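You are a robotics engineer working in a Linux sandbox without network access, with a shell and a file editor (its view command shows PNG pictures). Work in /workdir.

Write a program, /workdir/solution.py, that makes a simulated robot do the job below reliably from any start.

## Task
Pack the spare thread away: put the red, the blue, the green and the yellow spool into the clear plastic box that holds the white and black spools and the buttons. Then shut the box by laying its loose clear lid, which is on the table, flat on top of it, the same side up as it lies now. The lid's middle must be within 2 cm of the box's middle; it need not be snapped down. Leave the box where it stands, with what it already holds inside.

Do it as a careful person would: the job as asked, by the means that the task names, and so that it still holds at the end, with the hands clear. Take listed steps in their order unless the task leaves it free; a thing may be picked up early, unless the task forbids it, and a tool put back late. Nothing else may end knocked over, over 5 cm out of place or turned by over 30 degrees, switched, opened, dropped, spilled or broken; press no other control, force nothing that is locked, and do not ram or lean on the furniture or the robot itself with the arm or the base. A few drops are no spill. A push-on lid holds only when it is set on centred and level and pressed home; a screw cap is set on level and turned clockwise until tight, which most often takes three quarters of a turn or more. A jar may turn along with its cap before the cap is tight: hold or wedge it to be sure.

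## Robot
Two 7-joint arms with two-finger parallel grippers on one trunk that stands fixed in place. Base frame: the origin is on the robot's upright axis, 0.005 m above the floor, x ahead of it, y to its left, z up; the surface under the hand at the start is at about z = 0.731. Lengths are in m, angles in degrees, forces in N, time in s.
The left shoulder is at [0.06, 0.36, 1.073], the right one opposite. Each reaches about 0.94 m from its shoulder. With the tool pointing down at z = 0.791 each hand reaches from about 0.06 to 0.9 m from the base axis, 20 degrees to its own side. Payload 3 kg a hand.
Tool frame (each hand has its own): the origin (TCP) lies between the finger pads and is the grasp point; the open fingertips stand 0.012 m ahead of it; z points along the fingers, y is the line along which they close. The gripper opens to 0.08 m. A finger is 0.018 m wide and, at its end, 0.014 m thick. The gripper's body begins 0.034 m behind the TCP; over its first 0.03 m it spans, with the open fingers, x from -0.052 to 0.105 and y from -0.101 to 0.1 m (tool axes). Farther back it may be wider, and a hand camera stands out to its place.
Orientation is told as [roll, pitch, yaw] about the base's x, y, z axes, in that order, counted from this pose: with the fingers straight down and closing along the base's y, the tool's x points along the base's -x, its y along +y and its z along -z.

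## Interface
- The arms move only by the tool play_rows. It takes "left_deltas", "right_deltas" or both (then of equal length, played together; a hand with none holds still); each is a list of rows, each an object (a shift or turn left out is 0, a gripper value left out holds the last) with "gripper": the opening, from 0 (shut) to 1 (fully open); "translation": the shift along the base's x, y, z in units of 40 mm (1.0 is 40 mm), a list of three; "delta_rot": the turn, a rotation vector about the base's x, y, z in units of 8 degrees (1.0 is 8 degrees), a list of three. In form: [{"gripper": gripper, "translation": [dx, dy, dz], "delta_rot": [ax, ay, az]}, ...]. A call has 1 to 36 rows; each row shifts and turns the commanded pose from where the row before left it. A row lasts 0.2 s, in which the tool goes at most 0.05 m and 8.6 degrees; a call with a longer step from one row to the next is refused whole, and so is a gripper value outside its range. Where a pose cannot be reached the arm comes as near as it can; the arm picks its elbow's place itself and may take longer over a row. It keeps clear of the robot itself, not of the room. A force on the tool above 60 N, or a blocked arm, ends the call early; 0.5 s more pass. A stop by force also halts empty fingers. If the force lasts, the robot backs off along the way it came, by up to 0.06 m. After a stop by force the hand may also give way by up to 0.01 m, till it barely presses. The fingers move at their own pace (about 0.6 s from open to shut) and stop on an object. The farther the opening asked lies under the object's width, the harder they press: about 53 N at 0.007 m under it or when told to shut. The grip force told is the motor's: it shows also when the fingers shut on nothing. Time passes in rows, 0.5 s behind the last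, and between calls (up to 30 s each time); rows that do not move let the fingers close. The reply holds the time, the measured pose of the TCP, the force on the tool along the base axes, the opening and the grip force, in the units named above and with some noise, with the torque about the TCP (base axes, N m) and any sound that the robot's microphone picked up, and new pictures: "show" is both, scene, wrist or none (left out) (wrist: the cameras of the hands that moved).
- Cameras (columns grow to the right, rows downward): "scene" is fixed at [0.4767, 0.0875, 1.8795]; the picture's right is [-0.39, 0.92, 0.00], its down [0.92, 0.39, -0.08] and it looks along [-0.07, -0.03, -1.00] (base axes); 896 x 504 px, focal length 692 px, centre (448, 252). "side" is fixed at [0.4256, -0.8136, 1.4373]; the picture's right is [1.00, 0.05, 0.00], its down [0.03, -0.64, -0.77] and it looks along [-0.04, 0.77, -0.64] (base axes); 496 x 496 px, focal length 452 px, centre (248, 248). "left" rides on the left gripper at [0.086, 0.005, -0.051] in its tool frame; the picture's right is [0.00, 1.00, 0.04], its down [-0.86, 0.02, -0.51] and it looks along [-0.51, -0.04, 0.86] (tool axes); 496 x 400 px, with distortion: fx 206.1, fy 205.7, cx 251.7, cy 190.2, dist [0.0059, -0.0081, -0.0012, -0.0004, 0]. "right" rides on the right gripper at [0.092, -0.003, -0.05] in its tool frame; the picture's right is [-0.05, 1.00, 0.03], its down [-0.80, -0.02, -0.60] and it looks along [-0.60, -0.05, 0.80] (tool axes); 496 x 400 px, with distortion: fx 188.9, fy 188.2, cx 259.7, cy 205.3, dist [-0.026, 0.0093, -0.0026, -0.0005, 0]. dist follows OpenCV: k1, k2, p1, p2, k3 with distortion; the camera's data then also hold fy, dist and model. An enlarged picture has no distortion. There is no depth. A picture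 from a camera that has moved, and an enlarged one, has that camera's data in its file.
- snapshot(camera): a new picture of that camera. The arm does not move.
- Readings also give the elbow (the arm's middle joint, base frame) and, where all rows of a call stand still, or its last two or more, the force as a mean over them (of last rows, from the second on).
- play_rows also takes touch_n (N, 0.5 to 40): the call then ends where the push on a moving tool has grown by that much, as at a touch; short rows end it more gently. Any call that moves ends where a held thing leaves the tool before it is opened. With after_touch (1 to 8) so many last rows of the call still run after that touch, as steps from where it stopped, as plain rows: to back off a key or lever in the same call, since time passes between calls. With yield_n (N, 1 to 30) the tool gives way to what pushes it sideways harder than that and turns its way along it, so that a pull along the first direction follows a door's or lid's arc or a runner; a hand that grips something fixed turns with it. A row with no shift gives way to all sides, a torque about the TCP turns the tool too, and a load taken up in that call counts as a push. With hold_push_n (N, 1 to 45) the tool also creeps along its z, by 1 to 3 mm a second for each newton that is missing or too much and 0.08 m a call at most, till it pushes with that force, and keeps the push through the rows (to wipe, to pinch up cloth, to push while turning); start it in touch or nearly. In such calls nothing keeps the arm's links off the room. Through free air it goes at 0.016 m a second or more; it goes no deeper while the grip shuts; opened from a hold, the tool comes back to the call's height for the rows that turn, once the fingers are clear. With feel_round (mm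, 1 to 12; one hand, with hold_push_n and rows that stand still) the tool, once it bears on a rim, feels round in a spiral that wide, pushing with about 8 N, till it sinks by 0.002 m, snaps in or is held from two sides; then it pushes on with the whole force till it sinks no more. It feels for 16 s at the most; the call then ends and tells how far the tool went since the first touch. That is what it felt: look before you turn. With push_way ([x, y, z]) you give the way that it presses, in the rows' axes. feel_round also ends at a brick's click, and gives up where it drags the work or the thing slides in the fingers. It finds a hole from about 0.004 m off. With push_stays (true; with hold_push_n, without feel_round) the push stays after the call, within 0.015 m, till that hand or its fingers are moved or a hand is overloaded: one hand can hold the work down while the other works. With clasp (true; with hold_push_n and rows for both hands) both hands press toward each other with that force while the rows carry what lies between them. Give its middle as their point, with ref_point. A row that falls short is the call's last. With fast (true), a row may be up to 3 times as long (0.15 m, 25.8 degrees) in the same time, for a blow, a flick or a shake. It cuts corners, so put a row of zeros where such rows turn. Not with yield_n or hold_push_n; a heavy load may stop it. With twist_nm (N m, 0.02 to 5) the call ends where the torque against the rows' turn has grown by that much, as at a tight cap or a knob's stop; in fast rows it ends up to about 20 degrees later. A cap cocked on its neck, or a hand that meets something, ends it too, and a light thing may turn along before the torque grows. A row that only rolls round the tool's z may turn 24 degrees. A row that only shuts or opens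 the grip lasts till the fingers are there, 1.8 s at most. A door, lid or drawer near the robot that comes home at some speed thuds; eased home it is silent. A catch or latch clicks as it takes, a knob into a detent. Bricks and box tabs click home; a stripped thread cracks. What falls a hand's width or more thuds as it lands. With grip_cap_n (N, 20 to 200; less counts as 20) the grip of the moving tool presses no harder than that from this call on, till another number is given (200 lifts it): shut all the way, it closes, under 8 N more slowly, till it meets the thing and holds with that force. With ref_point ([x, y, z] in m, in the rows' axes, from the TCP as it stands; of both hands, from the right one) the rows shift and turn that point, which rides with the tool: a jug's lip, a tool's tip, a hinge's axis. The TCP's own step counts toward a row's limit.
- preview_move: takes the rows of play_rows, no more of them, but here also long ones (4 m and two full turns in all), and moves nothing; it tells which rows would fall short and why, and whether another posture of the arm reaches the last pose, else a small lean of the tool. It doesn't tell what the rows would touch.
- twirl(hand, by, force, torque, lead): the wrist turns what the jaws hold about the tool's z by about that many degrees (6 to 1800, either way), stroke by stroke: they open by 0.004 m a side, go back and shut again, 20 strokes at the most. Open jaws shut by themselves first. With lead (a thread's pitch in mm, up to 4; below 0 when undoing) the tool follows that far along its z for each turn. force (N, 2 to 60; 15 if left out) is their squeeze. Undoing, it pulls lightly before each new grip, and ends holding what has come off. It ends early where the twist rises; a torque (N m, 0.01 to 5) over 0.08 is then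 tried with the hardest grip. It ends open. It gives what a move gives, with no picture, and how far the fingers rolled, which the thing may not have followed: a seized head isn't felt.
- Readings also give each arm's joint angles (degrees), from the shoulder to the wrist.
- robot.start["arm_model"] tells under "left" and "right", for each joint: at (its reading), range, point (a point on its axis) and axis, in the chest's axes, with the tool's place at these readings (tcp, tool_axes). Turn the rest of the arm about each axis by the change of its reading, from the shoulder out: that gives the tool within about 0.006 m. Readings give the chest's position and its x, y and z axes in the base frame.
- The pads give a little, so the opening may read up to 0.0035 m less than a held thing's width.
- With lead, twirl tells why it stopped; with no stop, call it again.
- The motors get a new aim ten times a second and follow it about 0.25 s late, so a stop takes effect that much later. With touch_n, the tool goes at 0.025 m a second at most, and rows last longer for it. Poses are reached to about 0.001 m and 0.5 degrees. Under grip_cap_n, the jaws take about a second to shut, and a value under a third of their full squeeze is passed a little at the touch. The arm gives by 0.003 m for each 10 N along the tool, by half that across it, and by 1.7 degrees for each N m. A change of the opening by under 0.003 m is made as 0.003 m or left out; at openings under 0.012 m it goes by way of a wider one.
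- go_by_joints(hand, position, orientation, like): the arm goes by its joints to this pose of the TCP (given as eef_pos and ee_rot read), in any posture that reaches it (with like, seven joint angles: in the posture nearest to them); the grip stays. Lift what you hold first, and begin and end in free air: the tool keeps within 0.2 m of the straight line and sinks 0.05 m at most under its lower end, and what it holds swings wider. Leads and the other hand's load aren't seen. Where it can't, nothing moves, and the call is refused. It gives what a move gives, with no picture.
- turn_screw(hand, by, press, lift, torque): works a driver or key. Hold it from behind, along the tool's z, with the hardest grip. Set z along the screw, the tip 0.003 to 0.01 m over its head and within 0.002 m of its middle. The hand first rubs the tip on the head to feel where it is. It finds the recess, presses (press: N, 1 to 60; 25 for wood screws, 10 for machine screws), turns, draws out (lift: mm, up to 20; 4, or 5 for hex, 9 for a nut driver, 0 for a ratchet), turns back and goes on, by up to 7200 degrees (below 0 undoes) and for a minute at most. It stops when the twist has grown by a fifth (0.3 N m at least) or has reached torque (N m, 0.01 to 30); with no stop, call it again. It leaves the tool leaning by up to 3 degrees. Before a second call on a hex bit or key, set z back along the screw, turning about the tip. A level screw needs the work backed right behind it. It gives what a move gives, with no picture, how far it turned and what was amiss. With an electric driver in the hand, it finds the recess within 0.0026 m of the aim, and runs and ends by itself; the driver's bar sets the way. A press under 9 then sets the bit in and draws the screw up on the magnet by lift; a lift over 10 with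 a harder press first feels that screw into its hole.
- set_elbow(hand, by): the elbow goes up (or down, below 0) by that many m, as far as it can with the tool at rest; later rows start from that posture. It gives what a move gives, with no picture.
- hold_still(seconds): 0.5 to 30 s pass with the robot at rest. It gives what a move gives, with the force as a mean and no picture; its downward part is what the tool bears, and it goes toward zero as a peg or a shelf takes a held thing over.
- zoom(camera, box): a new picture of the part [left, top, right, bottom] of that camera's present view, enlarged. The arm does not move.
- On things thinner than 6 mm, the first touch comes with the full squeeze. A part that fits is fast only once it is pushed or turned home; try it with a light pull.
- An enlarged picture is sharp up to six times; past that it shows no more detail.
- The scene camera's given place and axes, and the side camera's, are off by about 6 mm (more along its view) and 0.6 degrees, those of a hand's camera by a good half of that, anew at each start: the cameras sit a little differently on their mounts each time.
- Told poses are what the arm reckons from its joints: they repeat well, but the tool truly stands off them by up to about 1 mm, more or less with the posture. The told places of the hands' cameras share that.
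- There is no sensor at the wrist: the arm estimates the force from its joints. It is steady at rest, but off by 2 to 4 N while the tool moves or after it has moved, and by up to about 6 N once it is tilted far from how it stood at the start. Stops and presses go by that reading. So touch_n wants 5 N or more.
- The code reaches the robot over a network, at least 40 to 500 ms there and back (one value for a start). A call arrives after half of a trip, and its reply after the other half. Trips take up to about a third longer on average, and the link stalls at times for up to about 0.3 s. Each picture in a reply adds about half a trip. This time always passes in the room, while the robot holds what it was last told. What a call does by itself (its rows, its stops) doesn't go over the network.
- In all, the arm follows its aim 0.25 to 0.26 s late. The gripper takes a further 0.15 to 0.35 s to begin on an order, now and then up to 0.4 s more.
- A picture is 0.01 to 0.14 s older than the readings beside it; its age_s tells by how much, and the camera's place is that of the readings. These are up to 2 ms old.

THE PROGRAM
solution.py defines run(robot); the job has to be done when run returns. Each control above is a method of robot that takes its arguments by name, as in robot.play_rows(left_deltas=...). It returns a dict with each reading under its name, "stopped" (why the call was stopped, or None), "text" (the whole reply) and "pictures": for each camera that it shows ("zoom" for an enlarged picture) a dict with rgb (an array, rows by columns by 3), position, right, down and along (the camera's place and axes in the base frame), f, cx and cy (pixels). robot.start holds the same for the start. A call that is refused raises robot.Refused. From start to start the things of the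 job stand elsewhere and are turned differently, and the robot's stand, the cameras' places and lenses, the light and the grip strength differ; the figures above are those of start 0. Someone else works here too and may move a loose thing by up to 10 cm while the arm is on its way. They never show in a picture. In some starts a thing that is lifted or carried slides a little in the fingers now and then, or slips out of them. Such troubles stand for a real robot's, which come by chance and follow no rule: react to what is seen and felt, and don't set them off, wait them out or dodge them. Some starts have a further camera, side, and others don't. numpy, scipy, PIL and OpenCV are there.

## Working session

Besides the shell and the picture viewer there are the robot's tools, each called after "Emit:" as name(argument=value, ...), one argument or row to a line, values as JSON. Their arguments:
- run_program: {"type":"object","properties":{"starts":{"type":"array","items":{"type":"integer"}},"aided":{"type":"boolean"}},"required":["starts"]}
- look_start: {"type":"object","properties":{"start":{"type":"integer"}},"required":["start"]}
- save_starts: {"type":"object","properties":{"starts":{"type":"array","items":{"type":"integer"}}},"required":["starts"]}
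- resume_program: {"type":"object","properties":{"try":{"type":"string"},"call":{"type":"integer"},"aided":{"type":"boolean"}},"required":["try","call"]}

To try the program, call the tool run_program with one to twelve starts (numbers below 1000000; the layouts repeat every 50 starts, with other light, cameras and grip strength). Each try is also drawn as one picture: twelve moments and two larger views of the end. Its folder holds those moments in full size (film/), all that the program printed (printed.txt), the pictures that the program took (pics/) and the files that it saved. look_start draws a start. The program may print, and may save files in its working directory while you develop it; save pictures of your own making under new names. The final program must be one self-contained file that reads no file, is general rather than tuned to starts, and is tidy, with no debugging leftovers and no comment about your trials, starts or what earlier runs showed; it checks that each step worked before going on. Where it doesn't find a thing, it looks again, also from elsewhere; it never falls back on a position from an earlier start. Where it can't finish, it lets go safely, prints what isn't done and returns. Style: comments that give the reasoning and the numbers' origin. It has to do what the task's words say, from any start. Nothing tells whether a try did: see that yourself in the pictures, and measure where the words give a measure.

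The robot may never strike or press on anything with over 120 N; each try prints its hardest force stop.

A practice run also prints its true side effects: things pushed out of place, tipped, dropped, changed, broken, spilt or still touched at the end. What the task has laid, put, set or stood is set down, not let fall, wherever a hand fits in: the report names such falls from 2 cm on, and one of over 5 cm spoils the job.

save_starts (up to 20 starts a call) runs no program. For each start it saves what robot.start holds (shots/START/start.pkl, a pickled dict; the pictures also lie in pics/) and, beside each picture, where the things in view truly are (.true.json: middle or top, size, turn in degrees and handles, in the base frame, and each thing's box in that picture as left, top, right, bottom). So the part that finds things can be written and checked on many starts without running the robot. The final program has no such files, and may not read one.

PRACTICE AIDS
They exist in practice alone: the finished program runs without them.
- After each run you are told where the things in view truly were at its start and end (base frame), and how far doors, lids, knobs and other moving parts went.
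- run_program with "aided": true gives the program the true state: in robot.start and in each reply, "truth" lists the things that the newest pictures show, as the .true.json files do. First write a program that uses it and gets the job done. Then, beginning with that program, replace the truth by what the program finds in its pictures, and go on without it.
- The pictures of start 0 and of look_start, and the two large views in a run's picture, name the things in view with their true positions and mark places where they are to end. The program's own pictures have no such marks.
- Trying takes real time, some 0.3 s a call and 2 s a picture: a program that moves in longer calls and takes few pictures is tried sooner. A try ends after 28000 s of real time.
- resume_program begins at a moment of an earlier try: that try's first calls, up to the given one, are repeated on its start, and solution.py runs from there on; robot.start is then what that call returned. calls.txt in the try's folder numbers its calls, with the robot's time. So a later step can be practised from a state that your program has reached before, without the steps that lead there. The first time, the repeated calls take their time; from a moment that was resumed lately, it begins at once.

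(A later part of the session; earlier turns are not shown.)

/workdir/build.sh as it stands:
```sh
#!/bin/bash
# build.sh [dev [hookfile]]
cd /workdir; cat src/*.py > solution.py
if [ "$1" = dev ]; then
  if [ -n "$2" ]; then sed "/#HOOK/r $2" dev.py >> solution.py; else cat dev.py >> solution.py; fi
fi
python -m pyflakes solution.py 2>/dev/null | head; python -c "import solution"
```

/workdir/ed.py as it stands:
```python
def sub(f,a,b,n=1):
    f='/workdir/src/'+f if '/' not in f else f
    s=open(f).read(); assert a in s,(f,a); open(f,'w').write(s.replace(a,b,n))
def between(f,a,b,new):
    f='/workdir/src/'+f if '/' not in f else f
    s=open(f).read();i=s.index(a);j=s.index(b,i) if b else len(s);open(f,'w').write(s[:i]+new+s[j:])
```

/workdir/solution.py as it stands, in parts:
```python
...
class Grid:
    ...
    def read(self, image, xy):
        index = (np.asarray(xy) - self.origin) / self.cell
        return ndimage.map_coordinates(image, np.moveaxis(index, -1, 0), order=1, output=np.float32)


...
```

```bash
cd /workdir && cat src/h_job.py
```

```text
# --------------------------------------------------------------------- job

class Job:
    """The job's steps. Each can be begun again after a Trouble, whatever state that left."""

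    def __init__(self, robot):
        self.arms = Arms(robot)
        self.room = Room(self.arms.unreached)
        self.survey_x = cycle(WORK_X + np.array([0, -0.08, 0.05]))  # a survey that fails is repeated elsewhere
        self.tried = []  # spools as they were seen before each attempt to take one
        self.held = None  # the hand that has a spool and the pose in which it took it
        self.open_box = None  # the box, its spools and the views of them, as last seen without the lid
        self.slides = 0  # of the lid on the table
        self.lid_was_lifted = self.lid_slipped = False
        self.doubted_box = None  # the box as it was known when it didn't show under the carried lid

    # ------------------------------------------------------------- looking

    def survey(self):
        """Find the table's height and the cameras' mounting errors from the wood's grain."""
        arms, x = self.arms, next(self.survey_x)
        arms.park(*HANDS)
        places = {hand: np.array([x, 0.31 * SIDE[hand]]) for hand in HANDS}
        scene, guesses = arms.look("scene"), []
        for hand in HANDS:  # from the height at which the hands park, as the table's isn't known yet
            arms.fly(hand, viewing_pose(at_height(places[hand], 0.8), 0.4, 0, 25))
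            guesses.append(rough_table_height(scene, arms.look(hand), places[hand]))
        z = max(guesses, key=itemgetter(1))[0]
        if not 0.62 < z < 0.92:  # a work table's height, with twice the stated variation
            raise Trouble("the table top wasn't made out")
        arms.free_air = z + 0.2  # over the box even with a spool in the fingers and a dip of 5 cm on the way
        arms.park(*HANDS)
        tiles = [arms.look("scene", np.array([x, y, z]), 0.2) for y in (0.36, 0, -0.36)]
        pairs = []
        for hand, own_tiles in zip(HANDS, (tiles[:2], tiles[1:])):
            # Turning the hand between pictures tells a mount's error from an error in the height.
            for yaw, pitch in ((0, 25), (50, 0), (-60, 20), (-125, 0)):
                arms.fly(hand, viewing_pose(at_height(places[hand], z), 0.33, SIDE[hand] * yaw, pitch))
                view = arms.look(hand)
                pairs += [(view, tile, places[hand]) for tile in own_tiles]
            arms.park(hand)
        self.room.table, agreeing = calibrate(pairs, arms.mounts, z)
        if np.reshape(agreeing, (2, -1)).sum(1).min() < 40:  # several ties for each of a hand's six unknowns
            for mount in arms.mounts.values():
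                mount[:] = 0
            raise Trouble("the cameras don't agree on the table top")

    def overhead_views(self, hand, target, height, radius, offsets=(-0.045, 0.045)):
        """Pictures from straight above a place. Two that are a little apart have their glare in different spots.
        The camera looks about 30 degrees in from the tool's z, so the hand leans by that much."""
        self.arms.park(OTHER[hand])
        poses = [camera_at(target + height * UP, tool_axes(yaw, 30)) for yaw in range(0, 360, 15)]
        pose = min(poses, key=lambda pose: awkwardness(hand, pose))
        views = []
        for offset in offsets:
            self.arms.fly(hand, shifted(pose, offset * pose.axes[:, 1]))
            views.append(self.arms.look(hand, target, radius))
        return views

    def lookouts(self, enlarged):
        """Views of the table as (view, middle, reach): the scene camera's first, then the hands'."""
        self.arms.park(*HANDS)
        if enlarged:
            for y in (0.36, 0, -0.36):
                place = np.array([WORK_X, y, self.room.table])
                yield self.arms.look("scene", place, 0.25), place, 0.3
        else:
            yield self.arms.look("scene"), (WORK_X, 0), (0.34, 0.75)
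        for y in (0.4, 0.13, -0.13, -0.4):
            place = np.array([WORK_X, y, self.room.table])
            yield self.overhead_views("left" if y > 0 else "right", place, 0.42, 0.3, [0])[0], place, 0.33

    def box_views(self, box):
        return self.overhead_views("left", at_height(box.centre, box.top), 0.28, 0.18)

    def inspect_box(self, guess):
        """Measure the box and what it holds from above. Tells whether it is there, with spools in it."""
        room = self.room
        views = self.box_views(guess)
        box = clear_thing_near(guess, views, BOX_LENGTHS)
        if box is None:
            return False
        floor, height = room.table + BOX_FLOOR, room.spool_height or SPOOL_HEIGHT * box.size
        grid, carried = Grid(box.centre, 0.16, 0.001), [spool.colour for spool in self.tried]
        first, second = (spools_in(view, grid, floor, height, carried) for view in views)
        inside = []
        for spool in sorted(first + second + dark_spools(views, grid, floor + height, SPOOL_RADIUS * height),
                            key=lambda spool: spool.axis is not None):
            twice = any(other.colour == spool.colour if spool.colour else length(other.xy - spool.xy) < 0.015
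                        for other in inside)
            if box.distance(spool.xy) < -0.01 and not twice:  # a spool's middle gets no nearer to the wall
                inside.append(spool)
        if not inside:
            return False
        if room.spool_height is None:
            in_first = [spool for spool in first if box.distance(spool.xy) < 0]
            height = meeting_height(views, in_first, second, floor + height) - floor
        room.box, room.inside, room.spool_height, room.litter = box, inside, height, litter_in(box, views, 0.014)[0]
        self.open_box = box, inside, views
        return True

    def find_box(self):
        for view, middle, reach in self.lookouts(enlarged=False):
            found = clear_candidates(view, Grid(middle, reach, 0.003), BOX, BOX_LENGTHS[1::2], self.room.table)
            if any(self.inspect_box(slab) for slab, dark in found[:3] if dark > SOMETHING_DARK):
                return
        raise Trouble("the box wasn't found")

    def box_in_place(self, camera):
        """Whether a spool that stood in the box shows within half its radius of where it stood."""
        room = self.room
        top = room.table + BOX_FLOOR + room.spool_height
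        view = self.arms.look(camera, at_height(room.box.centre, top), 0.13)
        seen = standing_spools(view, Grid(room.box.centre, 0.13, 0.001), top, SPOOL_RADIUS * room.spool_height)
        return any(length(spool.xy - known.xy) < 0.007 for spool in seen for known in room.inside)

    def note_spools(self, view, middle, reach, expected=()):
        """Bring the list of spools that are still to be packed up to date. Gives those seen."""
        room = self.room
        seen = [spool for spool in spools_in(view, Grid(middle, reach, 0.001), room.table, room.spool_height, expected)
                if spool.colour in room.missing() and room.box.distance(spool.xy) > 0]
        room.outside = [spool for spool in room.outside if not near(spool, seen, 0.03)] + seen
        return seen

    def next_spool(self):
        """A spool to pack. What merely looks like one fails the close look and so goes to the back of the queue."""
        room = self.room

        def attempts(spool):
            return len(near(spool, self.tried, 0.02))

        if not any(spool.axis is None for spool in room.outside):
            for count, lookout in enumerate(self.lookouts(enlarged=True), 1):
                self.note_spools(*lookout)
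                # Two views at least, so that a spool's neighbours are known too.
                if count >= 2 and any(attempts(spool) < 2 for spool in room.outside):
                    break
        if not room.outside:
            raise Trouble("no spool was found")
        return min(room.outside, key=lambda spool: (attempts(spool), spool.axis is not None))

    # -------------------------------------------------------------- spools

    def reach_for(self, spool):
        """Bring open fingers to just over a spool, looking twice on the way down, as it may have been moved."""
        arms, room = self.arms, self.room
        reach = 0.13  # the 10 cm by which it may have been moved, and its own size
        for _ in range(4):
            hand, grip, width = room.best_grip(spool)
            arms.park(OTHER[hand])
            arms.fly(hand, shifted(grip, 0.1 * UP))
            arms.fingers(hand, width + TAKING_PLAY)
            # At the second look the hand's shadow hides part of a lying spool's outline.
            for above, expected in ((0.1, []), (0.04, [] if spool.axis is None else [spool.colour])):
                arms.move({hand: shifted(grip, above * UP)}, step=0.02)
                middle = at_height(spool.xy, room.table + room.spool_height / 2)
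                seen = near(spool, self.note_spools(arms.look(hand, middle, 0.075), middle, reach, expected), reach)
                if not seen:
                    room.blind.append(grip)
                    raise Trouble(f"the {spool.colour} spool isn't where it was seen")
                before, spool = spool, min(seen, key=lambda other: length(other.xy - middle[:2]))
                if not same_lie(before, spool):
                    room.blind.append(grip)
                    break
                grip = shifted(grip, at_height(spool.xy - before.xy, 0.0))
            else:
                arms.move({hand: shifted(grip, 0.035 * UP)})  # the fingertips about 1 cm over its top
                return spool, hand, grip, width
        raise Trouble(f"the {spool.colour} spool doesn't stay in place")

    def set_down(self, hand, pose):
        """Lower a spool till it stands. It may have slid down in the fingers, so the last 20 mm are felt."""
        arms = self.arms
        arms.lower({hand: shifted(pose, 0.02 * UP)})
        arms.feel(hand, shifted(pose, -0.003 * UP))
        arms.fingers(hand, arms.gap(hand) + RELEASE_PLAY)
        self.held = None
        arms.move({hand: shifted(arms.aim[hand], 0.04 * UP)}, step=0.008)

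    def put_back(self):
        """A spool that is still in the fingers after a failed step goes back to where it came from."""
        if self.held:
            hand, grip = self.held
            self.arms.rest()  # empty fingers need time to shut
            if self.arms.gap(hand) > SPOOL_RADIUS * self.room.spool_height:
                self.arms.park(OTHER[hand])
                self.arms.fly(hand, shifted(grip, 0.1 * UP))
                self.set_down(hand, grip)
            self.held = None

    def pack(self, spool):
        arms, room = self.arms, self.room
        self.tried.append(spool)
        spool, hand, grip, width = self.reach_for(spool)
        radius = room.spool_height * (SPOOL_RADIUS if spool.axis is None else 0.53)  # lying: about half its diagonal
        if arms.feel(hand, grip) > 0.007:
            raise Trouble(f"the fingers met something on their way to the {spool.colour} spool")
        arms.move({hand: grip})
        arms.fingers(hand, 0)
        if abs(arms.gap(hand) - width) > 0.007:  # twice what the pads give
            arms.fingers(hand, max(arms.gap(hand), width) + 0.015)
            raise Trouble(f"the grip missed the {spool.colour} spool")
        self.held = hand, grip
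        spot = room.best_spot(hand, grip, radius, width + RELEASE_PLAY)
        carry = grip.place[2] + room.box.top - room.table + 0.02  # the spool's foot 2 cm over the rim
        arms.move({hand: at_level(grip, carry)}, step=0.02)
        arms.move({hand: at_level(spot, carry)})
        if not self.box_in_place(hand):
            self.find_box()
            spot = room.best_spot(hand, grip, radius, width + RELEASE_PLAY)
            arms.park(OTHER[hand])
            arms.fly(hand, at_level(spot, carry))
        if arms.gap(hand) < width / 2:
            raise Trouble(f"the {spool.colour} spool slipped out")
        self.set_down(hand, spot)

    def pack_spools(self):
        room = self.room
        self.put_back()
        room.outside = []
        self.find_box()
        while room.missing():
            missing = len(room.missing())
            spool = self.next_spool()
            self.pack(spool)
            if not self.inspect_box(room.box) or len(room.missing()) >= missing:
                raise Trouble(f"the {spool.colour} spool doesn't show in the box")
            room.outside = [other for other in room.outside if other.colour in room.missing()]

    # ----------------------------------------------------------------- lid

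    def find_lid(self):
        """The lid on the table, with its side 0 to the left."""
        room, size = self.room, LID_TO_BOX * self.room.box.size
        for view, middle, reach in self.lookouts(enlarged=False):
            found = clear_candidates(view, Grid(middle, reach, 0.003), LID, [size], room.table)
            if not self.lid_slipped:  # else it may overhang the box, whose contents then show through it
                found.sort(key=lambda candidate: candidate[1] > SOMETHING_DARK)
            for guess in [slab for slab, _ in found if room.box.distance(slab.centre) > 0.005][:3]:
                hand = "left" if guess.centre[1] > 0 else "right"
                views = self.overhead_views(hand, at_height(guess.centre, guess.top), 0.3, 0.18)
                lid = clear_thing_near(guess, views, size + 0.003 * np.arange(-2, 3))
                # A tray may have the same outline, but isn't bare. The margin leaves out what overhangs the table.
                if lid and room.box.distance(lid.centre) > 0.04 and litter_in(lid, views, 0.035)[1] < 0.25:
                    return lid.moved(lid.centre, lid.yaw % 180)
                if self.lid_slipped and room.crowds_box(guess) and veiled_share(guess, room.box, views) > 0.7:
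                    return guess  # it leans on the box, so the close views don't agree on its outline
        raise Trouble("the lid wasn't found")

    def touch_table(self, hand, pose):
        """Feel for the table beside the thin lid. Gives the shift with which the fingertips just graze it."""
        arms = self.arms
        heel = max(-0.018 * pose.axes[2, 0], 0)  # leaning out, a finger touches with its outer edge first
        pose = shifted(pose, heel * UP)
        arms.lower({hand: shifted(pose, 0.013 * UP)})  # still 4 mm higher than the lid
        above = arms.feel(hand, shifted(pose, -0.004 * UP), step=0.0005) - 0.004  # slowly, as nothing cushions it
        if above > 0.004:  # about half the lid's thickness
            raise Trouble("a finger came down on the lid or on something else")
        if above < -0.003:  # no touch: the fingers are beyond the table's edge and have to pass over it
            above = 0.001
        arms.move({hand: shifted(pose, above * UP)})
        return (heel + above) * UP

    def approach_lid(self, hand, pose):
        """Bring one open hand to where a slide of the lid begins."""
        if self.slides >= 6:  # two or three make room; if twice as many don't, more may do harm
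            raise Trouble("sliding doesn't bring the lid where both hands get at it")
        self.arms.park(OTHER[hand])
        self.arms.fingers(hand, OPEN)
        self.arms.fly(hand, pose)
        self.slides += 1

    def push_lid(self, hand, begin, end):
        """Push its edge with the fingertips 1 mm over the table, and back off so as not to lift it on the way up."""
        self.approach_lid(hand, shifted(begin, 0.055 * UP))
        level = self.touch_table(hand, begin) + 0.001 * UP
        back = 0.012 * (begin.place - end.place) / length(begin.place - end.place)
        for pose in (begin, end, shifted(end, back)):
            self.arms.move({hand: shifted(pose, level)}, step=0.006)

    def drag_lid(self, hand, pose, way):
        """The pads grip the lid better than the table does. Keeping the push up, they follow a leaning lid down."""
        arms = self.arms
        self.approach_lid(hand, at_level(pose, self.room.box.top + 0.05))
        arms.feel(hand, shifted(pose, -0.003 * UP))
        arms.move({hand: shifted(arms.aim[hand], way)}, step=0.002, hold_push_n=8)  # twice the estimate's error
        arms.aim[hand] = arms.pose(hand)

    def reach_round(self, lid):
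        """Set both hands down beside the lid, looking twice on the way, as it may have been moved.
        Gives each hand's shift from the level of the lid's foot to the one at which it can close in."""
        arms, box, far = self.arms, self.room.box, is_far(lid)
        beside = clasp_poses(lid, far)
        arms.park("left")  # it may have to reach over the right hand, so it comes second
        for hand in reversed(HANDS):
            arms.fingers(hand, 0 if far and hand == "left" else OPEN)
            arms.fly(hand, shifted(beside[hand], 0.19 * UP))
        if lid.foot > box.foot:
            # It lies askew on the box. A hand has to stay over the rim, but an end that sticks out hangs lower.
            level = {hand: UP * (0.003 if box.distance(pose.place[:2]) < 0.02 else -0.003)
                     for hand, pose in clasp_poses(lid, far, 0).items()}
            arms.lower({hand: shifted(pose, level[hand]) for hand, pose in beside.items()})
            return level
        for above in (0.14, 0.085 if far else 0.055):  # leaning out takes the left camera 3 cm lower
            arms.move({hand: shifted(pose, above * UP) for hand, pose in beside.items()}, step=0.02)
            seen = lid_around(lid, [arms.look(hand, at_height(lid.centre, lid.top), 0.17) for hand in HANDS])
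            if not (seen and seen.is_at(lid, 0.009)):  # that leaves the fingers 5 mm
                raise Trouble("the lid isn't where it was seen")
        return {hand: self.touch_table(hand, pose) for hand, pose in beside.items()}

    def squeeze(self, lid, idle):
        """The force with which the hands press the lid between them."""
        push = {hand: (self.arms.force(hand) - idle[hand])[:2] @ turn2(lid.yaw)[:, 0] for hand in HANDS}
        return (push["left"] - push["right"]) / 2

    def check_box_under_lid(self):
        """The arms hide much of the box now. If the same doubt has proved wrong before, that was the reason."""
        box = self.room.box
        if not any(self.box_in_place(camera) for camera in self.arms.mounts):
            doubted, self.doubted_box = self.doubted_box, box
            if doubted is None or length(doubted.centre - box.centre) > 0.005:
                raise Trouble("the box doesn't show under the lid")

    def carry_lid(self, lid, level):
        """Clasp the lid between the hands that are beside it, and bring it down on the box."""
        arms, room, far = self.arms, self.room, is_far(lid)
        arms.rest()
        idle = {hand: arms.force(hand) for hand in HANDS}
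        if far:  # the left arm has no reach to spare, so the right hand brings the lid to it
            lid = lid.moved(lid.centre + CLASP_PLAY * turn2(lid.yaw)[:, 0])

        def hold(at, out, step):
            poses = clasp_poses(at, far, out)
            arms.move({hand: shifted(poses[hand], level[hand]) for hand in HANDS}, step, 2)

        # The arms give by 1.5 mm for each 10 N, and the wrists by up to twice as much again; 4 mm are to spare.
        for out in np.linspace(-0.004, -0.013, 10):
            hold(lid, out, 0.002)
            if self.squeeze(lid, idle) > CLASP_FORCE:
                break
        else:
            raise Trouble("the lid isn't between the hands")
        self.lid_was_lifted = True
        passed = [lid]
        try:
            for at in room.lid_path(lid, far):
                hold(at, out, 0.007)  # slowly, so that the arms stay in step
                passed.append(at)
                if self.squeeze(at, idle) < 0.4 * CLASP_FORCE:
                    raise Trouble("the lid slipped")
            self.check_box_under_lid()
        except Trouble:
            if self.squeeze(passed[-1], idle) > 4:  # over the estimate's error, so still held: back the way it came
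                for at in reversed(passed):
                    hold(at, out, 0.005)
            raise
        # The two arms don't give alike under the squeeze, so go by where they are.
        astray = np.mean([arms.pose(hand).place - arms.aim[hand].place for hand in HANDS], 0)
        for above in (0.008, -0.002):  # till the skirt has gone 2 mm over the rim, or rests on it
            hold(passed[-1].moved(passed[-1].centre - astray[:2], foot=room.box.top + above), out, 0.002)

    def lay_lid(self, lid):
        level = self.reach_round(lid)
        try:
            self.carry_lid(lid, level)
        finally:  # whatever happened, the hands part about as far as they closed in, so that they rise empty
            self.arms.move({hand: shifted(pose, 0.022 * at_height(pose.axes[:, 0], 0.0))
                            for hand, pose in self.arms.aim.items()}, step=0.002)

    def lid_on_box(self):
        """The lid if it lies on the box in any way, else None. It may have nudged the box, so the box is followed."""
        room, (box, inside, before) = self.room, self.open_box
        views = self.box_views(box)
        shift = drift(inside, room.table + BOX_FLOOR + room.spool_height, before, views)
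        room.box, room.inside = box.moved(box.centre + shift), [spool._replace(xy=spool.xy + shift) for spool in inside]
        return lid_around(Slab(LID, room.box.centre, box.yaw, LID_TO_BOX * box.size, box.top - 0.002), views, before)

    def close_box(self):
        """Look, take the next step that the lid needs, and look again."""
        room = self.room
        for _ in range(9):  # enough for all slides, the laying, a correction and the last look
            if self.lid_was_lifted:
                lid = self.lid_on_box()
                if lid and lid.is_at(room.box, 0.011):  # leaves room for the measuring error within the task's 2 cm
                    return
                if lid:
                    self.lay_lid(lid.moved(lid.centre, lid.yaw % 180))
                    continue
                self.pack_spools()  # the lid didn't get there, so make sure of the box and what it holds
                self.lid_was_lifted, self.lid_slipped = False, True
            lid = self.find_lid()
            if room.crowds_box(lid):
                self.drag_lid(*room.best_drag(lid))
            elif push := room.best_push(lid):
                self.push_lid(*push)
            else:
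                self.lay_lid(lid)
        raise Trouble("the lid doesn't go where it should")


def run(robot):
    job = Job(robot)

    def attempt(step, times):
        for _ in range(times):
            try:
                step()
                return True
            except (Trouble, robot.Refused) as trouble:
                print("Looking again:", trouble)
        return False

    if not (attempt(job.survey, 3) and attempt(job.pack_spools, 3 * len(THREADS))):
        print(f"Not done: these spools aren't in the box: {', '.join(job.room.missing())}. The box is still open.")
    elif not attempt(job.close_box, 8):
        print("Not done: the spools are in the box, but the lid doesn't lie on it as it should.")
    attempt(job.put_back, 2)
    attempt(lambda: job.arms.park(*HANDS), 2)
```

```bash
cd /workdir && cat src/a_geom.py src/b_calib.py src/c_colour.py
```

```text
"""Pack the red, blue, green and yellow spool into the clear box and lay the lid on it.

1. Survey. The cameras' told places are off by more than a spool allows. The grain of the table top, seen by
   all of them, gives their mounting errors and the table's height.
2. Spools. Each is taken by its top, stood on a free spot of the box's floor, and then looked for in the box.
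3. Lid. It is wider than a gripper opens and too flat to be pinched, so both hands clasp it between them.
   Where they lack room or reach for that, one hand first slides it along the table.

A step that doesn't show its result raises Trouble. The job then looks at the table anew and goes on from
what it finds. Lengths are in metres, angles in degrees and forces in newtons.
"""
from collections import namedtuple
from itertools import cycle, islice, product
from operator import itemgetter

import cv2
import numpy as np
from scipy import ndimage
from scipy.optimize import least_squares
from scipy.spatial.transform import Rotation

# The robot, from its description.
HANDS = ("left", "right")
OTHER = {"left": "right", "right": "left"}
SIDE = {"left": 1, "right": -1}
SHOULDER = {hand: np.array([0.06, 0.36 * SIDE[hand], 1.073]) for hand in HANDS}
DOWN = np.diag([-1.0, 1.0, -1.0])  # tool axes at roll = pitch = yaw = 0
UP = np.array([0.0, 0.0, 1.0])
CAMERA_ON_TOOL = np.array([0.09, 0.0, -0.05])
OPEN = 0.08  # the gripper's full opening
EASY_REACH = 0.69  # from shoulder to wrist: 3 cm short of the straight arm

GRIP_FORCE = 35  # ample for a spool of a few grams, and short of the full squeeze
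CLASP_FORCE = 20  # on the lid's edges: well over the 4 N by which the force estimate may be off
TAKING_PLAY = 0.022  # of the fingers round a spool: 11 mm a side, several times the cameras' error
RELEASE_PLAY = 0.010  # less in the box, where room is short and the spool is already centred
CLASP_PLAY = 0.014  # between the lid and a hand that comes down beside it; a look beforehand makes sure it is enough
WORK_X = 0.52  # the middle of the strip of table that the hands reach, and so where the search is aimed

# The things keep their proportions while their sizes vary, so their measures are shares of their length.
Shape = namedtuple("Shape", "width height")
BOX = Shape(width=0.682, height=0.341)  # 220 x 150 x 75 mm
LID = Shape(width=0.692, height=0.040)  # 225 x 156 x 9 mm
CORNER = 0.07  # the rounded corners
LID_TO_BOX = 1.022  # the lid's skirt goes round the rim
BOX_LENGTHS = np.linspace(0.196, 0.244, 13)  # 0.22 m, give or take the stated 8 percent and some more
BOX_FLOOR = 0.004  # its thickness
SPOOL_HEIGHT = 0.227  # 50 mm beside a box of 220 mm
SPOOL_RADIUS = 0.25  # of the spool's height
SOMETHING_DARK = 2e-4  # half the area of the black spool's top; the box has more in it and the lid has less

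WOOD_TINT = np.array([0.09, 0.33])  # of the pale table top under white light; see tint()
# The three main directions in which the wood's (logarithmic) colour varies, each divided by how much it does.
UNLIKE_GRAIN = np.array([[0.6, -0.78, 0.19], [-0.63, -0.32, 0.71], [0.49, 0.54, 0.68]]) / [[0.007], [0.015], [0.07]]
# Each thread's first hue, span of hues and least strength of tint. Yellow has the wood's hue but is much stronger.
THREADS = {"red": (-30, 82, 0.3), "blue": (215, 85, 0.17), "green": (115, 85, 0.17), "yellow": (58, 47, 0.52)}


# ---------------------------------------------------------------- geometry

def turn(axis, degrees):
    return Rotation.from_euler(axis, degrees, degrees=True).as_matrix()


def turn2(degrees):
    c, s = np.cos(np.radians(degrees)), np.sin(np.radians(degrees))
    return np.array([[c, -s], [s, c]])


def tool_axes(yaw, pitch=0.0):
    """Fingers down, the camera on the side opposite to `yaw`; a pitch below 0 leans the hand that way."""
    return turn("z", yaw) @ turn("y", pitch) @ DOWN


def at_height(xy, z):
    xy = np.asarray(xy, float)[..., :2]
    return np.concatenate([xy, np.full(xy.shape[:-1] + (1,), z)], -1)


def ring(n):
    a = np.arange(n) * 2 * np.pi / n
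    return np.c_[np.cos(a), np.sin(a)]


def length(v):
    return np.linalg.norm(v, axis=-1)


def rectangle_distance(xy, centre, yaw, half):
    over = np.abs((np.asarray(xy) - centre) @ turn2(yaw)) - half
    return length(np.maximum(over, 0)) + np.minimum(over.max(-1), 0)


def vertex(before, peak, after):
    """Where a parabola through three samples peaks, counted from the middle one."""
    return 0.5 * (before - after) / np.minimum(before - 2 * peak + after, -1e-9)


def smooth(image, sigma):
    return cv2.GaussianBlur(image.astype(np.float32), (0, 0), sigma)


class Grid:
    """A level patch of the room as a picture: rows run along x, columns along y."""

    def __init__(self, centre, half, cell):
        self.cell = cell
        n = np.round(np.broadcast_to(half, 2) / cell).astype(int)
        self.origin = np.asarray(centre, float)[:2] - n * cell
        self.xy = self.origin + cell * np.moveaxis(np.indices(2 * n + 1), 0, -1)

    def read(self, image, xy):
        index = (np.asarray(xy) - self.origin) / self.cell
        return ndimage.map_coordinates(image, np.moveaxis(index, -1, 0), order=1, output=np.float32)


class View:
    """An undistorted picture. `mount` is the camera's mounting error (turn, shift), which all
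    pictures of that camera share and which the calibration changes in place."""

    def __init__(self, picture, mount):
        self.rgb = picture["rgb"].astype(np.float32)
        self.focal, self.centre = picture["f"], np.array([picture["cx"], picture["cy"]]) - 0.5
        self.told_axes = np.array([picture["right"], picture["down"], picture["along"]]).T
        self.told_place = np.array(picture["position"])
        self.mount = mount

    @property
    def axes(self):
        return self.told_axes @ cv2.Rodrigues(self.mount[:3])[0]

    @property
    def place(self):
        return self.told_place + self.told_axes @ self.mount[3:]

    def pixel(self, points):
        q = (points - self.place) @ self.axes
        return q[..., :2] / np.maximum(q[..., 2:], 1e-3) * self.focal + self.centre

    def on_plane(self, pixels, z):
        ray = at_height((pixels - self.centre) / self.focal, 1.0) @ self.axes.T
        return self.place[:2] + ray[..., :2] * (z - self.place[2]) / ray[..., 2:]

    def shows(self, pixels):
        return np.all((pixels >= 1) & (pixels <= np.array(self.rgb.shape[1::-1]) - 2), -1)

    def from_above(self, grid, z):
        """The picture laid on the plane at height z, and the mask of what it covers."""
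        pixels = self.pixel(at_height(grid.xy, z)).astype(np.float32)
        blur = 0.4 * grid.cell * self.focal / (self.place[2] - z)  # against aliasing
        rgb = cv2.GaussianBlur(self.rgb, (0, 0), blur) if blur > 0.5 else self.rgb
        return cv2.remap(rgb, pixels, None, cv2.INTER_LINEAR, borderMode=cv2.BORDER_REPLICATE), self.shows(pixels)


# ------------------------------------------------------------- calibration

def grain(view, grid, z):
    """The fine pattern of the plane, free of light and shade; clipped so that clutter doesn't outweigh wood."""
    rgb, covered = view.from_above(grid, z)
    grey = np.log(rgb.mean(-1) + 10)
    return np.clip(smooth(grey, 1) - smooth(grey, 4), -0.04, 0.04) * covered, covered, rgb


def rough_table_height(scene, hand, centre):
    """The height at which two cameras see the same pattern, allowing 3 cm for their mounting errors."""
    inner, outer = Grid(centre, 0.21, 0.003), Grid(centre, 0.24, 0.003)
    heights = hand.place[2] - np.arange(0.16, 0.62, 0.005)  # from just under the fingers to a low table
    likeness = [cv2.matchTemplate(grain(scene, outer, z)[0], grain(hand, inner, z)[0], cv2.TM_CCORR_NORMED).max()
                for z in heights]
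    return heights[np.argmax(likeness)], max(likeness)


def tie_points(a, b, centre, z, slack):
    """Pixels of two views that show the same bit of bare wood, sought `slack` mm around."""
    grid, r = Grid(centre, 0.26, 0.001), 22  # a patch of 45 mm holds several lines of the grain
    (grain_a, has_a, rgb), (grain_b, has_b, _) = grain(a, grid, z), grain(b, grid, z)
    if (has_a & has_b).mean() < 0.03:
        return np.zeros((0, 2)), np.zeros((0, 2))
    usable = ndimage.minimum_filter(has_a & has_b, 2 * r + 1)
    bare = is_wood(smooth(rgb, 1.2), wood_colour(rgb[has_a & has_b]), 0.6, 0.06)
    usable &= ndimage.uniform_filter(bare.astype(np.float32), 2 * r + 1) > 0.99
    pairs, far = [], r + slack
    for i in range(far, len(usable) - far, r):
        for j in range(far, len(usable) - far, r):
            if not usable[i, j]:
                continue
            match = cv2.matchTemplate(grain_b[i - far:i + far + 1, j - far:j + far + 1],
                                      grain_a[i - r:i + r + 1, j - r:j + r + 1], cv2.TM_CCOEFF_NORMED)
            u, v = np.unravel_index(match.argmax(), match.shape)
            if match[u, v] > 0.45 and 0 < u < 2 * slack and 0 < v < 2 * slack:  # a true peak, and beyond chance
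                shift = np.array([u + vertex(*match[u - 1:u + 2, v]), v + vertex(*match[u, v - 1:v + 2])]) - slack
                pairs.append((grid.xy[i, j], grid.xy[i, j] + shift * grid.cell))
    pairs = at_height(np.reshape(pairs, (-1, 2, 2)), z)
    return a.pixel(pairs[:, 0]), b.pixel(pairs[:, 1])


def calibrate(pairs, mounts, z):
    """Adjust the mounts and the table's height till all pairs (view, view, place) agree on the wood.

    The hand cameras look from several known poses, which ties everything to the arms' own frame.
    Gives the height and, for each pair, the number of ties that agree within a millimetre."""
    names = list(mounts)
    # Stated mounting errors: 0.6 degrees and 6 mm (more along the view), a good half of that on the hands.
    spread = np.concatenate([np.array([0.01, 0.01, 0.01, 0.006, 0.006, 0.012]) * (0.6 if n in HANDS else 1)
                             for n in names])
    x = np.concatenate([mounts[n] for n in names] + [[z]])

    def gaps(x):
        for k, name in enumerate(names):
            mounts[name][:] = x[6 * k:6 * k + 6]
        return [a.on_plane(pa, x[-1]) - b.on_plane(pb, x[-1]) for (a, b, _), (pa, pb) in zip(pairs, ties)]

    # At the scene camera's distance those errors come to about 12 mm, and the first search allows thrice that.
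    for slack, scales in ((36, (0.01, 0.003, 0.001)), (5, (0.001, 0.0006))):
        ties = [tie_points(a, b, centre, x[-1], slack) for a, b, centre in pairs]
        for scale in scales:
            # False matches lose their weight step by step. The ties of one picture share the arm's
            # error of up to a millimetre, so each counts as if it were good to only 2 mm.
            weight = 1 / np.sqrt(1 + (length(np.concatenate(gaps(x))) / scale) ** 2)[:, None] / 0.002
            x = least_squares(lambda x: np.r_[(np.concatenate(gaps(x)) * weight).ravel(), x[:-1] / spread],
                              x, x_scale=0.01, max_nfev=6).x
        agreeing = [int((length(g) < 0.001).sum()) for g in gaps(x)]
    return x[-1], agreeing


# ------------------------------------------------------------------ colour

def tint(rgb):
    """Colour without brightness: (red against green, yellow against blue) of the logarithms."""
    r, g, b = np.moveaxis(np.log(rgb + 8), -1, 0)
    return np.stack([(r - g) / 2 ** 0.5, (r + g - 2 * b) / 6 ** 0.5], -1)


def wood_colour(pixels):
    """The table top's colour: brighter than the floor, and yellower than the white arms or anything clear."""
    pixels = pixels.reshape(-1, 3)[::5]
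    pixels = pixels[pixels.mean(-1) >= 0.55 * np.percentile(pixels.mean(-1), 80)]
    yellow = tint(pixels)[:, 1]
    low, high = np.percentile(yellow, [55, 85])
    return np.median(pixels[(yellow >= low) & (yellow <= high)], 0)


def true_tint(rgb, wood):
    """The wood's known tint takes the camera's colour cast out."""
    return tint(rgb) - tint(wood) + WOOD_TINT


def saturation(rgb, wood):
    """How much of the wood's tint a pixel has: 1 for bare wood, 0 for grey."""
    return true_tint(rgb, wood) @ WOOD_TINT / length(WOOD_TINT) ** 2


def is_wood(rgb, wood, palest, hue_slack):
    """Wood has one hue however it is lit. Clear plastic makes it paler and adds a little of the room's colour."""
    share = saturation(rgb, wood)
    off_hue = length(true_tint(rgb, wood) - share[..., None] * WOOD_TINT)
    return (off_hue < hue_slack) & (share > palest) & (share < 1.7) & (rgb.mean(-1) > 0.5 * wood.mean())
```

```bash
cd /workdir && cat src/d_clear.py src/e_spools.py
```

```text
# ------------------------------------------------- the clear box and its lid

class Slab:
    """An upright rounded rectangle: the box or the lid. `yaw` is the direction of its long sides."""

    def __init__(self, shape, centre, yaw, size, foot):
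        self.shape, self.centre, self.yaw, self.size, self.foot = shape, np.array(centre, float), yaw, size, foot
        self.half = size * np.array([0.5, 0.5 * shape.width])
        self.top = foot + size * shape.height

    def moved(self, centre, yaw=None, foot=None):
        return Slab(self.shape, centre, self.yaw if yaw is None else yaw, self.size,
                    self.foot if foot is None else foot)

    def is_at(self, other, within):
        """Whether the middles are that close, and the turn between the two moves no end farther either."""
        return max(length(self.centre - other.centre), abs(np.radians(self.yaw - other.yaw)) * self.half[0]) < within

    def distance(self, xy):
        """From the outline; below 0 inside."""
        return rectangle_distance(xy, self.centre, self.yaw, self.half)

    def side(self, k, share, eye):
        """Points (`share` from -1 to 1) on the straight part of side k's silhouette as seen from `eye`,
        the outward normal, and whether that silhouette is the upper edge rather than the foot."""
        normal, along = turn2(self.yaw + 90 * k).T
        out, across = self.half[k % 2], self.half[1 - k % 2] - CORNER * self.size
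        upper = (eye[:2] - self.centre) @ normal < out
        xy = self.centre + normal * out + np.outer(share * across, along)
        return at_height(xy, self.top - 0.001 if upper else self.foot + 0.001), at_height(normal, 0.0), upper


def veil(rgb):
    """Grows with each sheet of clear plastic: it adds more blue than red on wood, and more of both on dark things."""
    logs = np.log(rgb + 8)
    return logs[..., 2] - 0.6 * logs[..., 0]


def unveiling(view, grid, z, before=None):
    """In the plane at height z: the way in which the veil thins, or the veil that was added since a view `before`.
    A sheet's edge takes about 0.008 a millimetre away; steeper edges count no more."""
    rgb, covered = view.from_above(grid, z)
    added = veil(smooth(rgb, 0.7)) - (veil(smooth(before.from_above(grid, z)[0], 0.7)) if before else 0)
    slope = -np.stack(np.gradient(added, grid.cell), -1)
    return slope * (covered / np.maximum(length(slope), 8))[..., None]


def paling(view, grid, z):
    """The same for a search among clutter, from the wood's tint alone. Also gives where wood shows, and the grey."""
    rgb, covered = view.from_above(grid, z)
    wood = wood_colour(rgb[covered] if covered.any() else rgb)
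    wooden = is_wood(smooth(rgb, 0.7), wood, 0.2, 0.14) & covered
    slope = np.stack(np.gradient(np.log(np.clip(saturation(smooth(rgb, 1.2), wood), 0.2, 2))), -1)
    # The plastic takes 20 to 40 % of the tint away over about three cells.
    slope *= (ndimage.binary_erosion(wooden, iterations=2) / np.maximum(length(slope), 0.05))[..., None]
    return slope, wooden, rgb.mean(-1)


def outline_match(slope, cell, half, yaw):
    """For each place, the mean outward slope along the straight parts of a rectangle round it."""
    r = int(length(half) / cell) + 1
    kernel = np.zeros((2 * r + 1, 2 * r + 1, 2), np.float32)
    for k, count in enumerate((60, 90, 60, 90)):  # 300 points, shared out by the sides' lengths
        normal, along = turn2(yaw + 90 * k).T
        points = half[k % 2] * normal + np.outer(np.linspace(-0.83, 0.83, count) * half[1 - k % 2], along)
        np.add.at(kernel, tuple(np.round(points / cell).astype(int).T + r), normal / 300)
    return sum(cv2.filter2D(np.float32(slope[..., i]), -1, kernel[..., i], borderType=cv2.BORDER_CONSTANT)
               for i in (0, 1))


def best_outlines(slope, grid, shape, sizes, yaws, foot):
    """(match from 0 to 1, slab) for the slabs whose outline the slopes follow, the best first."""
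    best, choice = np.zeros(grid.xy.shape[:2]), np.zeros(grid.xy.shape)
    for yaw, size in product(yaws, sizes):
        match = outline_match(slope, grid.cell, Slab(shape, (0, 0), yaw, size, foot).half, yaw)
        choice[match > best] = yaw, size
        best = np.maximum(best, match)
    while best.max() > 0.2:
        peak = np.unravel_index(best.argmax(), best.shape)
        yield best[peak], Slab(shape, grid.xy[peak], *choice[peak], foot)
        best[length(grid.xy - grid.xy[peak]) < 0.1] = 0  # a nearer one would overlap this one


def clear_candidates(view, grid, shape, sizes, foot):
    """Where a wide view may show the box or the lid, as (slab, dark area inside it), the likeliest first.
    Top and foot are matched together, which keeps the box's rim from being taken for its floor."""
    top = foot + shape.height * np.mean(sizes)
    slope, wooden, grey = paling(view, grid, top)
    slope = (slope + paling(view, grid, foot)[0]) / 2
    found = []
    for match, slab in islice(best_outlines(slope, grid, shape, sizes, range(0, 180, 4), foot), 5):
        inside = slab.distance(grid.xy) < -0.025
        dark = (grey[inside] < 0.55 * np.median(grey[inside])).sum() * grid.cell ** 2
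        found.append((match * min(1, wooden[inside].mean() / 0.6), slab, dark))  # wood must show through
    return [entry[1:] for entry in sorted(found, key=itemgetter(0), reverse=True)]


def edge_near(view, points, normal):
    """The straight edge within 3.5 mm of a row of points: its ends, and its strength from 0 to 1.
    The box's walls may be paler or darker than the wood, so any colour step counts that is the same all along."""
    step = 0.0005
    offsets = np.arange(-15, 16) * step  # 8 more at either end for the filter
    pixels = view.pixel(points[:, None] + offsets[:, None] * normal).astype(np.float32)
    shown = view.shows(pixels).all(1)
    if shown.mean() < 0.3:
        return None, 0.0
    strip = np.log(cv2.remap(view.rgb, pixels[shown], None, cv2.INTER_LINEAR) + 8) @ UNLIKE_GRAIN.T
    slope = ndimage.gaussian_filter(strip, (2, 1.6, 0), order=(0, 1, 0))
    slope = np.float32(slope / np.hypot(length(slope), 0.7)[..., None])  # a glint counts no more than a plain edge
    rows, columns = np.indices(slope.shape[:2], np.float32)
    tilt = np.linspace(-1, 1, len(rows), dtype=np.float32)[:, None]
    leans = np.arange(-4, 4.5, 0.5, dtype=np.float32)
    lines = length([cv2.remap(slope, columns + lean * tilt, rows, cv2.INTER_LINEAR).mean(0) for lean in leans])
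    i, j = np.unravel_index(lines[:, 8:-8].argmax(), lines[:, 8:-8].shape)
    offset = offsets[j + 8] + step * (np.clip(vertex(*lines[i, j + 7:j + 10]), -1, 1) + leans[i] * np.array([-1, 1]))
    return points[shown][[0, -1]] + np.outer(offset, normal), float(lines[i, j + 8])


def fit_slab(slab, views):
    """Fit a slab that is known to about 3 mm to its edges in the views."""
    edges = []
    for view, k in product(views, range(4)):
        points, normal, upper = slab.side(k, np.linspace(-1, 1, 120), view.place)
        ends, strength = edge_near(view, points, normal)
        if strength > 0.2:
            # The box's foot is rounded, so its silhouette there is only a hint.
            edges.append((view, k, view.pixel(ends), strength * (1 if upper or slab.shape is LID else 0.2)))

    def varied(mm):
        return Slab(slab.shape, slab.centre + mm[:2] / 1000, slab.yaw + mm[2] / 2, slab.size + mm[3] / 1000, slab.foot)

    def misses(mm):
        result = [0.01 * mm]  # what no edge tells stays as it was
        for view, k, pixels, weight in edges:
            (point,), normal, _ = varied(mm).side(k, np.zeros(1), view.place)
            result.append(1000 * weight * (view.on_plane(pixels, point[2]) - point[:2]) @ normal[:2])
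        return np.concatenate(result)

    return varied(least_squares(misses, np.zeros(4), loss="soft_l1", f_scale=0.4).x)


def clear_thing_near(guess, views, sizes):
    """The box or the lid, measured in close views from above that were aimed at a guess, or None.
    The search goes by the level sheet, the box's floor or the lid's top, which is paler than the wood in any light."""
    grid = Grid(guess.centre, 0.16, 0.0015)
    slope = np.mean([unveiling(view, grid, guess.foot if guess.shape is BOX else guess.top) for view in views], 0)
    found = best_outlines(slope, grid, guess.shape, sizes, guess.yaw + np.arange(-9, 10, 1.5), guess.foot)
    match, slab = next(found, (0, None))
    return fit_slab(slab, views) if match > 0.72 else None  # about three sides of the four


def veiled_share(lid, box, views):
    """How much of a supposed lid, as far as it is clear of the box, shows wood that has lost a sixth of its tint."""
    grid = Grid(lid.centre, 0.2, 0.003)
    inside, shares = (lid.distance(grid.xy) < -0.035) & (box.distance(grid.xy) > 0.02), []
    for view in views:
        rgb, covered = view.from_above(grid, lid.foot)
        wood = wood_colour(rgb[covered])
        veiled = is_wood(rgb, wood, 0.2, 0.14) & (saturation(rgb, wood) < 5 / 6)
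        shares.append(veiled[inside].sum() / max(inside.sum(), 1))
    return min(shares)


def lid_around(guess, views, before=(None, None)):
    """The lid within about 0.1 m of a guess, turned any way, or None. Given the same views from `before`
    it came there, only what has changed counts, so that the box's rim can't be taken for it."""
    grid = Grid(guess.centre, 0.2, 0.002)
    level = guess.top - 0.003  # seen aslant, the outline is partly that of the skirt's lower edge
    slope = np.mean([unveiling(view, grid, level, earlier) for view, earlier in zip(views, before)], 0)
    found = best_outlines(slope, grid, LID, [guess.size], guess.yaw + np.arange(-90, 90, 2), guess.foot)
    match, lid = next(found, (0, None))
    return lid if match > 0.55 else None  # over half the outline: fingers or the box may hide the rest


# ------------------------------------------------------------------ spools

# `axis` is the direction in which a spool lies, or None when it stands. White and black have the colour None.
Spool = namedtuple("Spool", "colour xy axis")


def colour_masks(rgb, wood):
    """Where each thread's colour shows."""
    true = true_tint(rgb, wood)
    hue = np.degrees(np.arctan2(true[..., 1], true[..., 0]))
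    return {name: ((hue - first) % 360 < span) & (length(true) > least)
            for name, (first, span, least) in THREADS.items()}


def standing_spools(view, grid, top, radius):
    """Even discs with a dark hole in the middle, in the plane of the spools' tops."""
    rgb, covered = view.from_above(grid, top)
    if covered.mean() < 0.02:
        return []
    rgb = smooth(rgb, 0.8)
    logs = np.moveaxis(np.log(rgb + 8), -1, 0)
    grey = logs.max(0)
    wood = wood_colour(rgb[covered])
    masks, wooden = colour_masks(rgb, wood), is_wood(rgb, wood, 0.3, 0.12)
    pit = smooth(grey, 5) - smooth(grey, 2)  # answers to dark spots about 7 mm across, like the hole
    found = []
    for xy in grid.xy[(pit > 0.08) & (pit == ndimage.maximum_filter(pit, 9)) & ndimage.minimum_filter(covered, 19)]:
        patch = Grid(xy, 0.4 * radius, 0.0005).xy
        shade = grid.read(grey, patch)
        xy = patch[shade <= (shade.min() + np.percentile(shade, 80)) / 2].mean(0)
        hole, face = xy + 0.12 * radius * ring(6), xy + 0.6 * radius * ring(16)
        depth = grid.read(grey, face).min() - grid.read(grey, hole).max()
        if not any(grid.read(mask, face).mean() > 0.9 for mask in masks.values()):  # all one colour, it may have a sheen
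            depth -= 0.5 * np.ptp(grid.read(grey, face))
        if depth < 0.2:  # a fifth darker than an even face; the wood's lines are fainter, and run on into the face
            continue
        # Behind a spool's top its colour ends. Round a knot in the wood or a chip on a board it goes on.
        behind = xy + 1.4 * radius * ring(24)[ring(24) @ (xy - view.place[:2]) >= 0]
        step = np.max([np.abs(grid.read(log, behind) - grid.read(log, face).mean()) for log in logs], 0)
        # Seen aslant the top pales, but then the side shows, between the top and the foot.
        foot = view.on_plane(view.pixel(at_height(xy, top - 4 * radius)), top)
        parts = [face] + [foot + 0.4 * radius * ring(16)] * bool(length(foot - xy) > 2.2 * radius)
        colour = next((name for part in parts for name in masks if grid.read(masks[name], part).mean() > 0.6), None)
        if colour:  # its hue in a much darker shade is another thing, such as brown furniture beyond the table
            goes_on = grid.read(masks[colour], behind) * (step < 0.5)
            apart = goes_on.mean() <= 0.03 + 0.5 * grid.read(wooden, behind).mean()
        else:  # the white top can merge with a glare, but its hole is far darker than a knot
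            apart = np.median(step) > 0.14 or depth > 0.5
        if apart:
            found.append(Spool(colour, xy, None))
    return found


def dark_spools(views, grid, top, radius):
    """Looking straight through the black spool's hole, a camera sees no dark spot in it. But its top is a dark disc
    on which the views agree, unlike the black button, which is smaller and lies lower."""
    dark = True
    for view in views:
        rgb, covered = view.from_above(grid, top)
        dark = dark & covered & (smooth(rgb, 1.5).mean(-1) < 0.55 * wood_colour(rgb[covered]).mean())
    depth = ndimage.distance_transform_edt(ndimage.binary_closing(dark, iterations=2)) * grid.cell
    cores, count = ndimage.label(depth > 0.75 * radius)
    return [Spool(None, grid.xy[cores == k + 1].mean(0), None) for k in range(count)]


def lying_spools(view, grid, table, height, expected):
    """Patches of a thread's colour with a spool's outline and wood all round. Tool handles are slimmer.
    A colour that is `expected` here, having been seen or carried here, may also show in part."""
    radius = SPOOL_RADIUS * height
    rgb, covered = view.from_above(grid, table + 1.8 * radius)  # the level of the thread that shows best
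    if covered.mean() < 0.02:
        return []
    wood, rgb = wood_colour(rgb[covered]), smooth(rgb, 0.8)
    wooden, found = is_wood(rgb, wood, 0.2, 0.14), []
    covered = ndimage.binary_erosion(covered)  # what the grid's border cuts off has no known outline either
    for name, mask in colour_masks(rgb, wood).items():
        patches, _ = ndimage.label(ndimage.binary_opening(mask & covered, iterations=3))
        areas = np.bincount(patches.ravel()) * grid.cell ** 2 / (2 * radius * height)
        for k in np.flatnonzero((areas > 0.35) & (areas < 1.5)):  # as shares of a spool's outline; a button has 0.3
            patch = patches == k
            spread, axes = np.linalg.eigh(np.cov(grid.xy[patch].T))
            wide, long = np.sqrt(12 * spread) / [2 * radius, height]  # the sides of a rectangle with that spread
            around = ndimage.binary_dilation(patch, iterations=14) & ~ndimage.binary_dilation(patch, iterations=6)
            # The flanks look pale, which narrows the patch, and an end face may lengthen it.
            whole = 0.78 < long < 1.3 and 0.55 * long < wide < 1.2 and areas[k] > max(0.45, 0.94 * long * wide)
            on_wood = wooden[around].mean() * covered[around].all()
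            if (whole and on_wood > 0.65) or (name in expected and long > 0.55 and on_wood > 0.4):
                found.append(Spool(name, grid.xy[patch].mean(0), np.degrees(np.arctan2(axes[1, 1], axes[0, 1]))))
    return found


def spools_in(view, grid, table, height, expected=()):
    """Standing and lying spools. Seen aslant, a standing spool has a lying one's outline too."""
    standing = standing_spools(view, grid, table + height, SPOOL_RADIUS * height)
    lying = lying_spools(view, grid, table, height, expected)
    return standing + [spool for spool in lying if not near(spool, standing, height)]


def near(spool, others, within):
    """Those of the others that have its colour and are at its place."""
    return [other for other in others if other.colour == spool.colour and length(other.xy - spool.xy) < within]


def same_lie(a, b):
    """Whether two sightings agree well enough for a grip planned on one to suit the other."""
    if a.axis is None or b.axis is None:
        return a.axis is b.axis and length(a.xy - b.xy) < 0.007
    return abs((a.axis - b.axis + 90) % 180 - 90) <= 15 and length(a.xy - b.xy) < 0.009


def meeting_height(views, first, second, z):
    """The height, near z, at which two views' rays to the same spools' holes meet."""
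    levels = z + np.linspace(-0.005, 0.005, 21)
    found = []
    for pair in [(a, b) for a in first for b in near(a, second, 0.005) if a.axis is None and b.axis is None]:
        a, b = (np.array([view.on_plane(view.pixel(at_height(spool.xy, z)), level) for level in levels])
                for view, spool in zip(views, pair))
        found.append(levels[length(a - b).argmin()])
    return np.median(found or [z])


def drift(spools, top, earlier, later):
    """How far the spools have moved, all alike and by up to 5 cm, between views from the same poses.
    Matching the pattern of their tops works through the lid too."""
    places = np.array([spool.xy for spool in spools])
    inner, outer = Grid(places.mean(0), 0.14, 0.002), Grid(places.mean(0), 0.19, 0.002)
    tops = length(inner.xy[:, :, None] - places).min(-1) < 0.017  # a top with a margin that takes in its edge
    match = sum(cv2.matchTemplate(grain(b, outer, top)[0], grain(a, inner, top)[0] * tops, cv2.TM_CCORR)
                for a, b in zip(earlier, later))
    return outer.xy[np.unravel_index(match.argmax(), match.shape)] - inner.origin


def litter_in(slab, views, margin):
    """The points inside the box or the lid that no view shows bare, and their share of all points there.
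    Glare and shadows move with the camera; buttons don't."""
    grid = Grid(slab.centre, 0.14, 0.002)
    litter = inside = slab.distance(grid.xy) < -margin
    for view in views:
        rgb = smooth(view.from_above(grid, slab.foot + BOX_FLOOR)[0], 0.7)
        bare = cv2.medianBlur(rgb.astype(np.uint8), 25).astype(np.float32)  # over 5 cm; a button is 2 cm across
        contrast = np.abs(np.log((rgb + 8) / (bare + 8))).max(-1) + length(tint(rgb) - tint(bare))
        litter = litter & (contrast > 0.1)  # three times that of the wood's grain
    litter = ndimage.binary_opening(litter, iterations=2)
    return grid.xy[litter], litter.sum() / inside.sum()
```

```bash
cd /workdir && python - <<'E'
from ed import sub
sub('src/e_spools.py','''        if not any(grid.read(mask, face).mean() > 0.9 for mask in masks.values()):  # all one colour, it may have a sheen
''','''        # A face must be even, unless it is all of a thread's colour: then what is uneven is its sheen.
        if not any(grid.read(mask, face).mean() > 0.9 for mask in masks.values()):
''')
E
./build.sh && awk 'length>120' solution.py; cmp <(cat src/*.py) solution.py; cp -r src src_bak7
```

```text
(no output)
```

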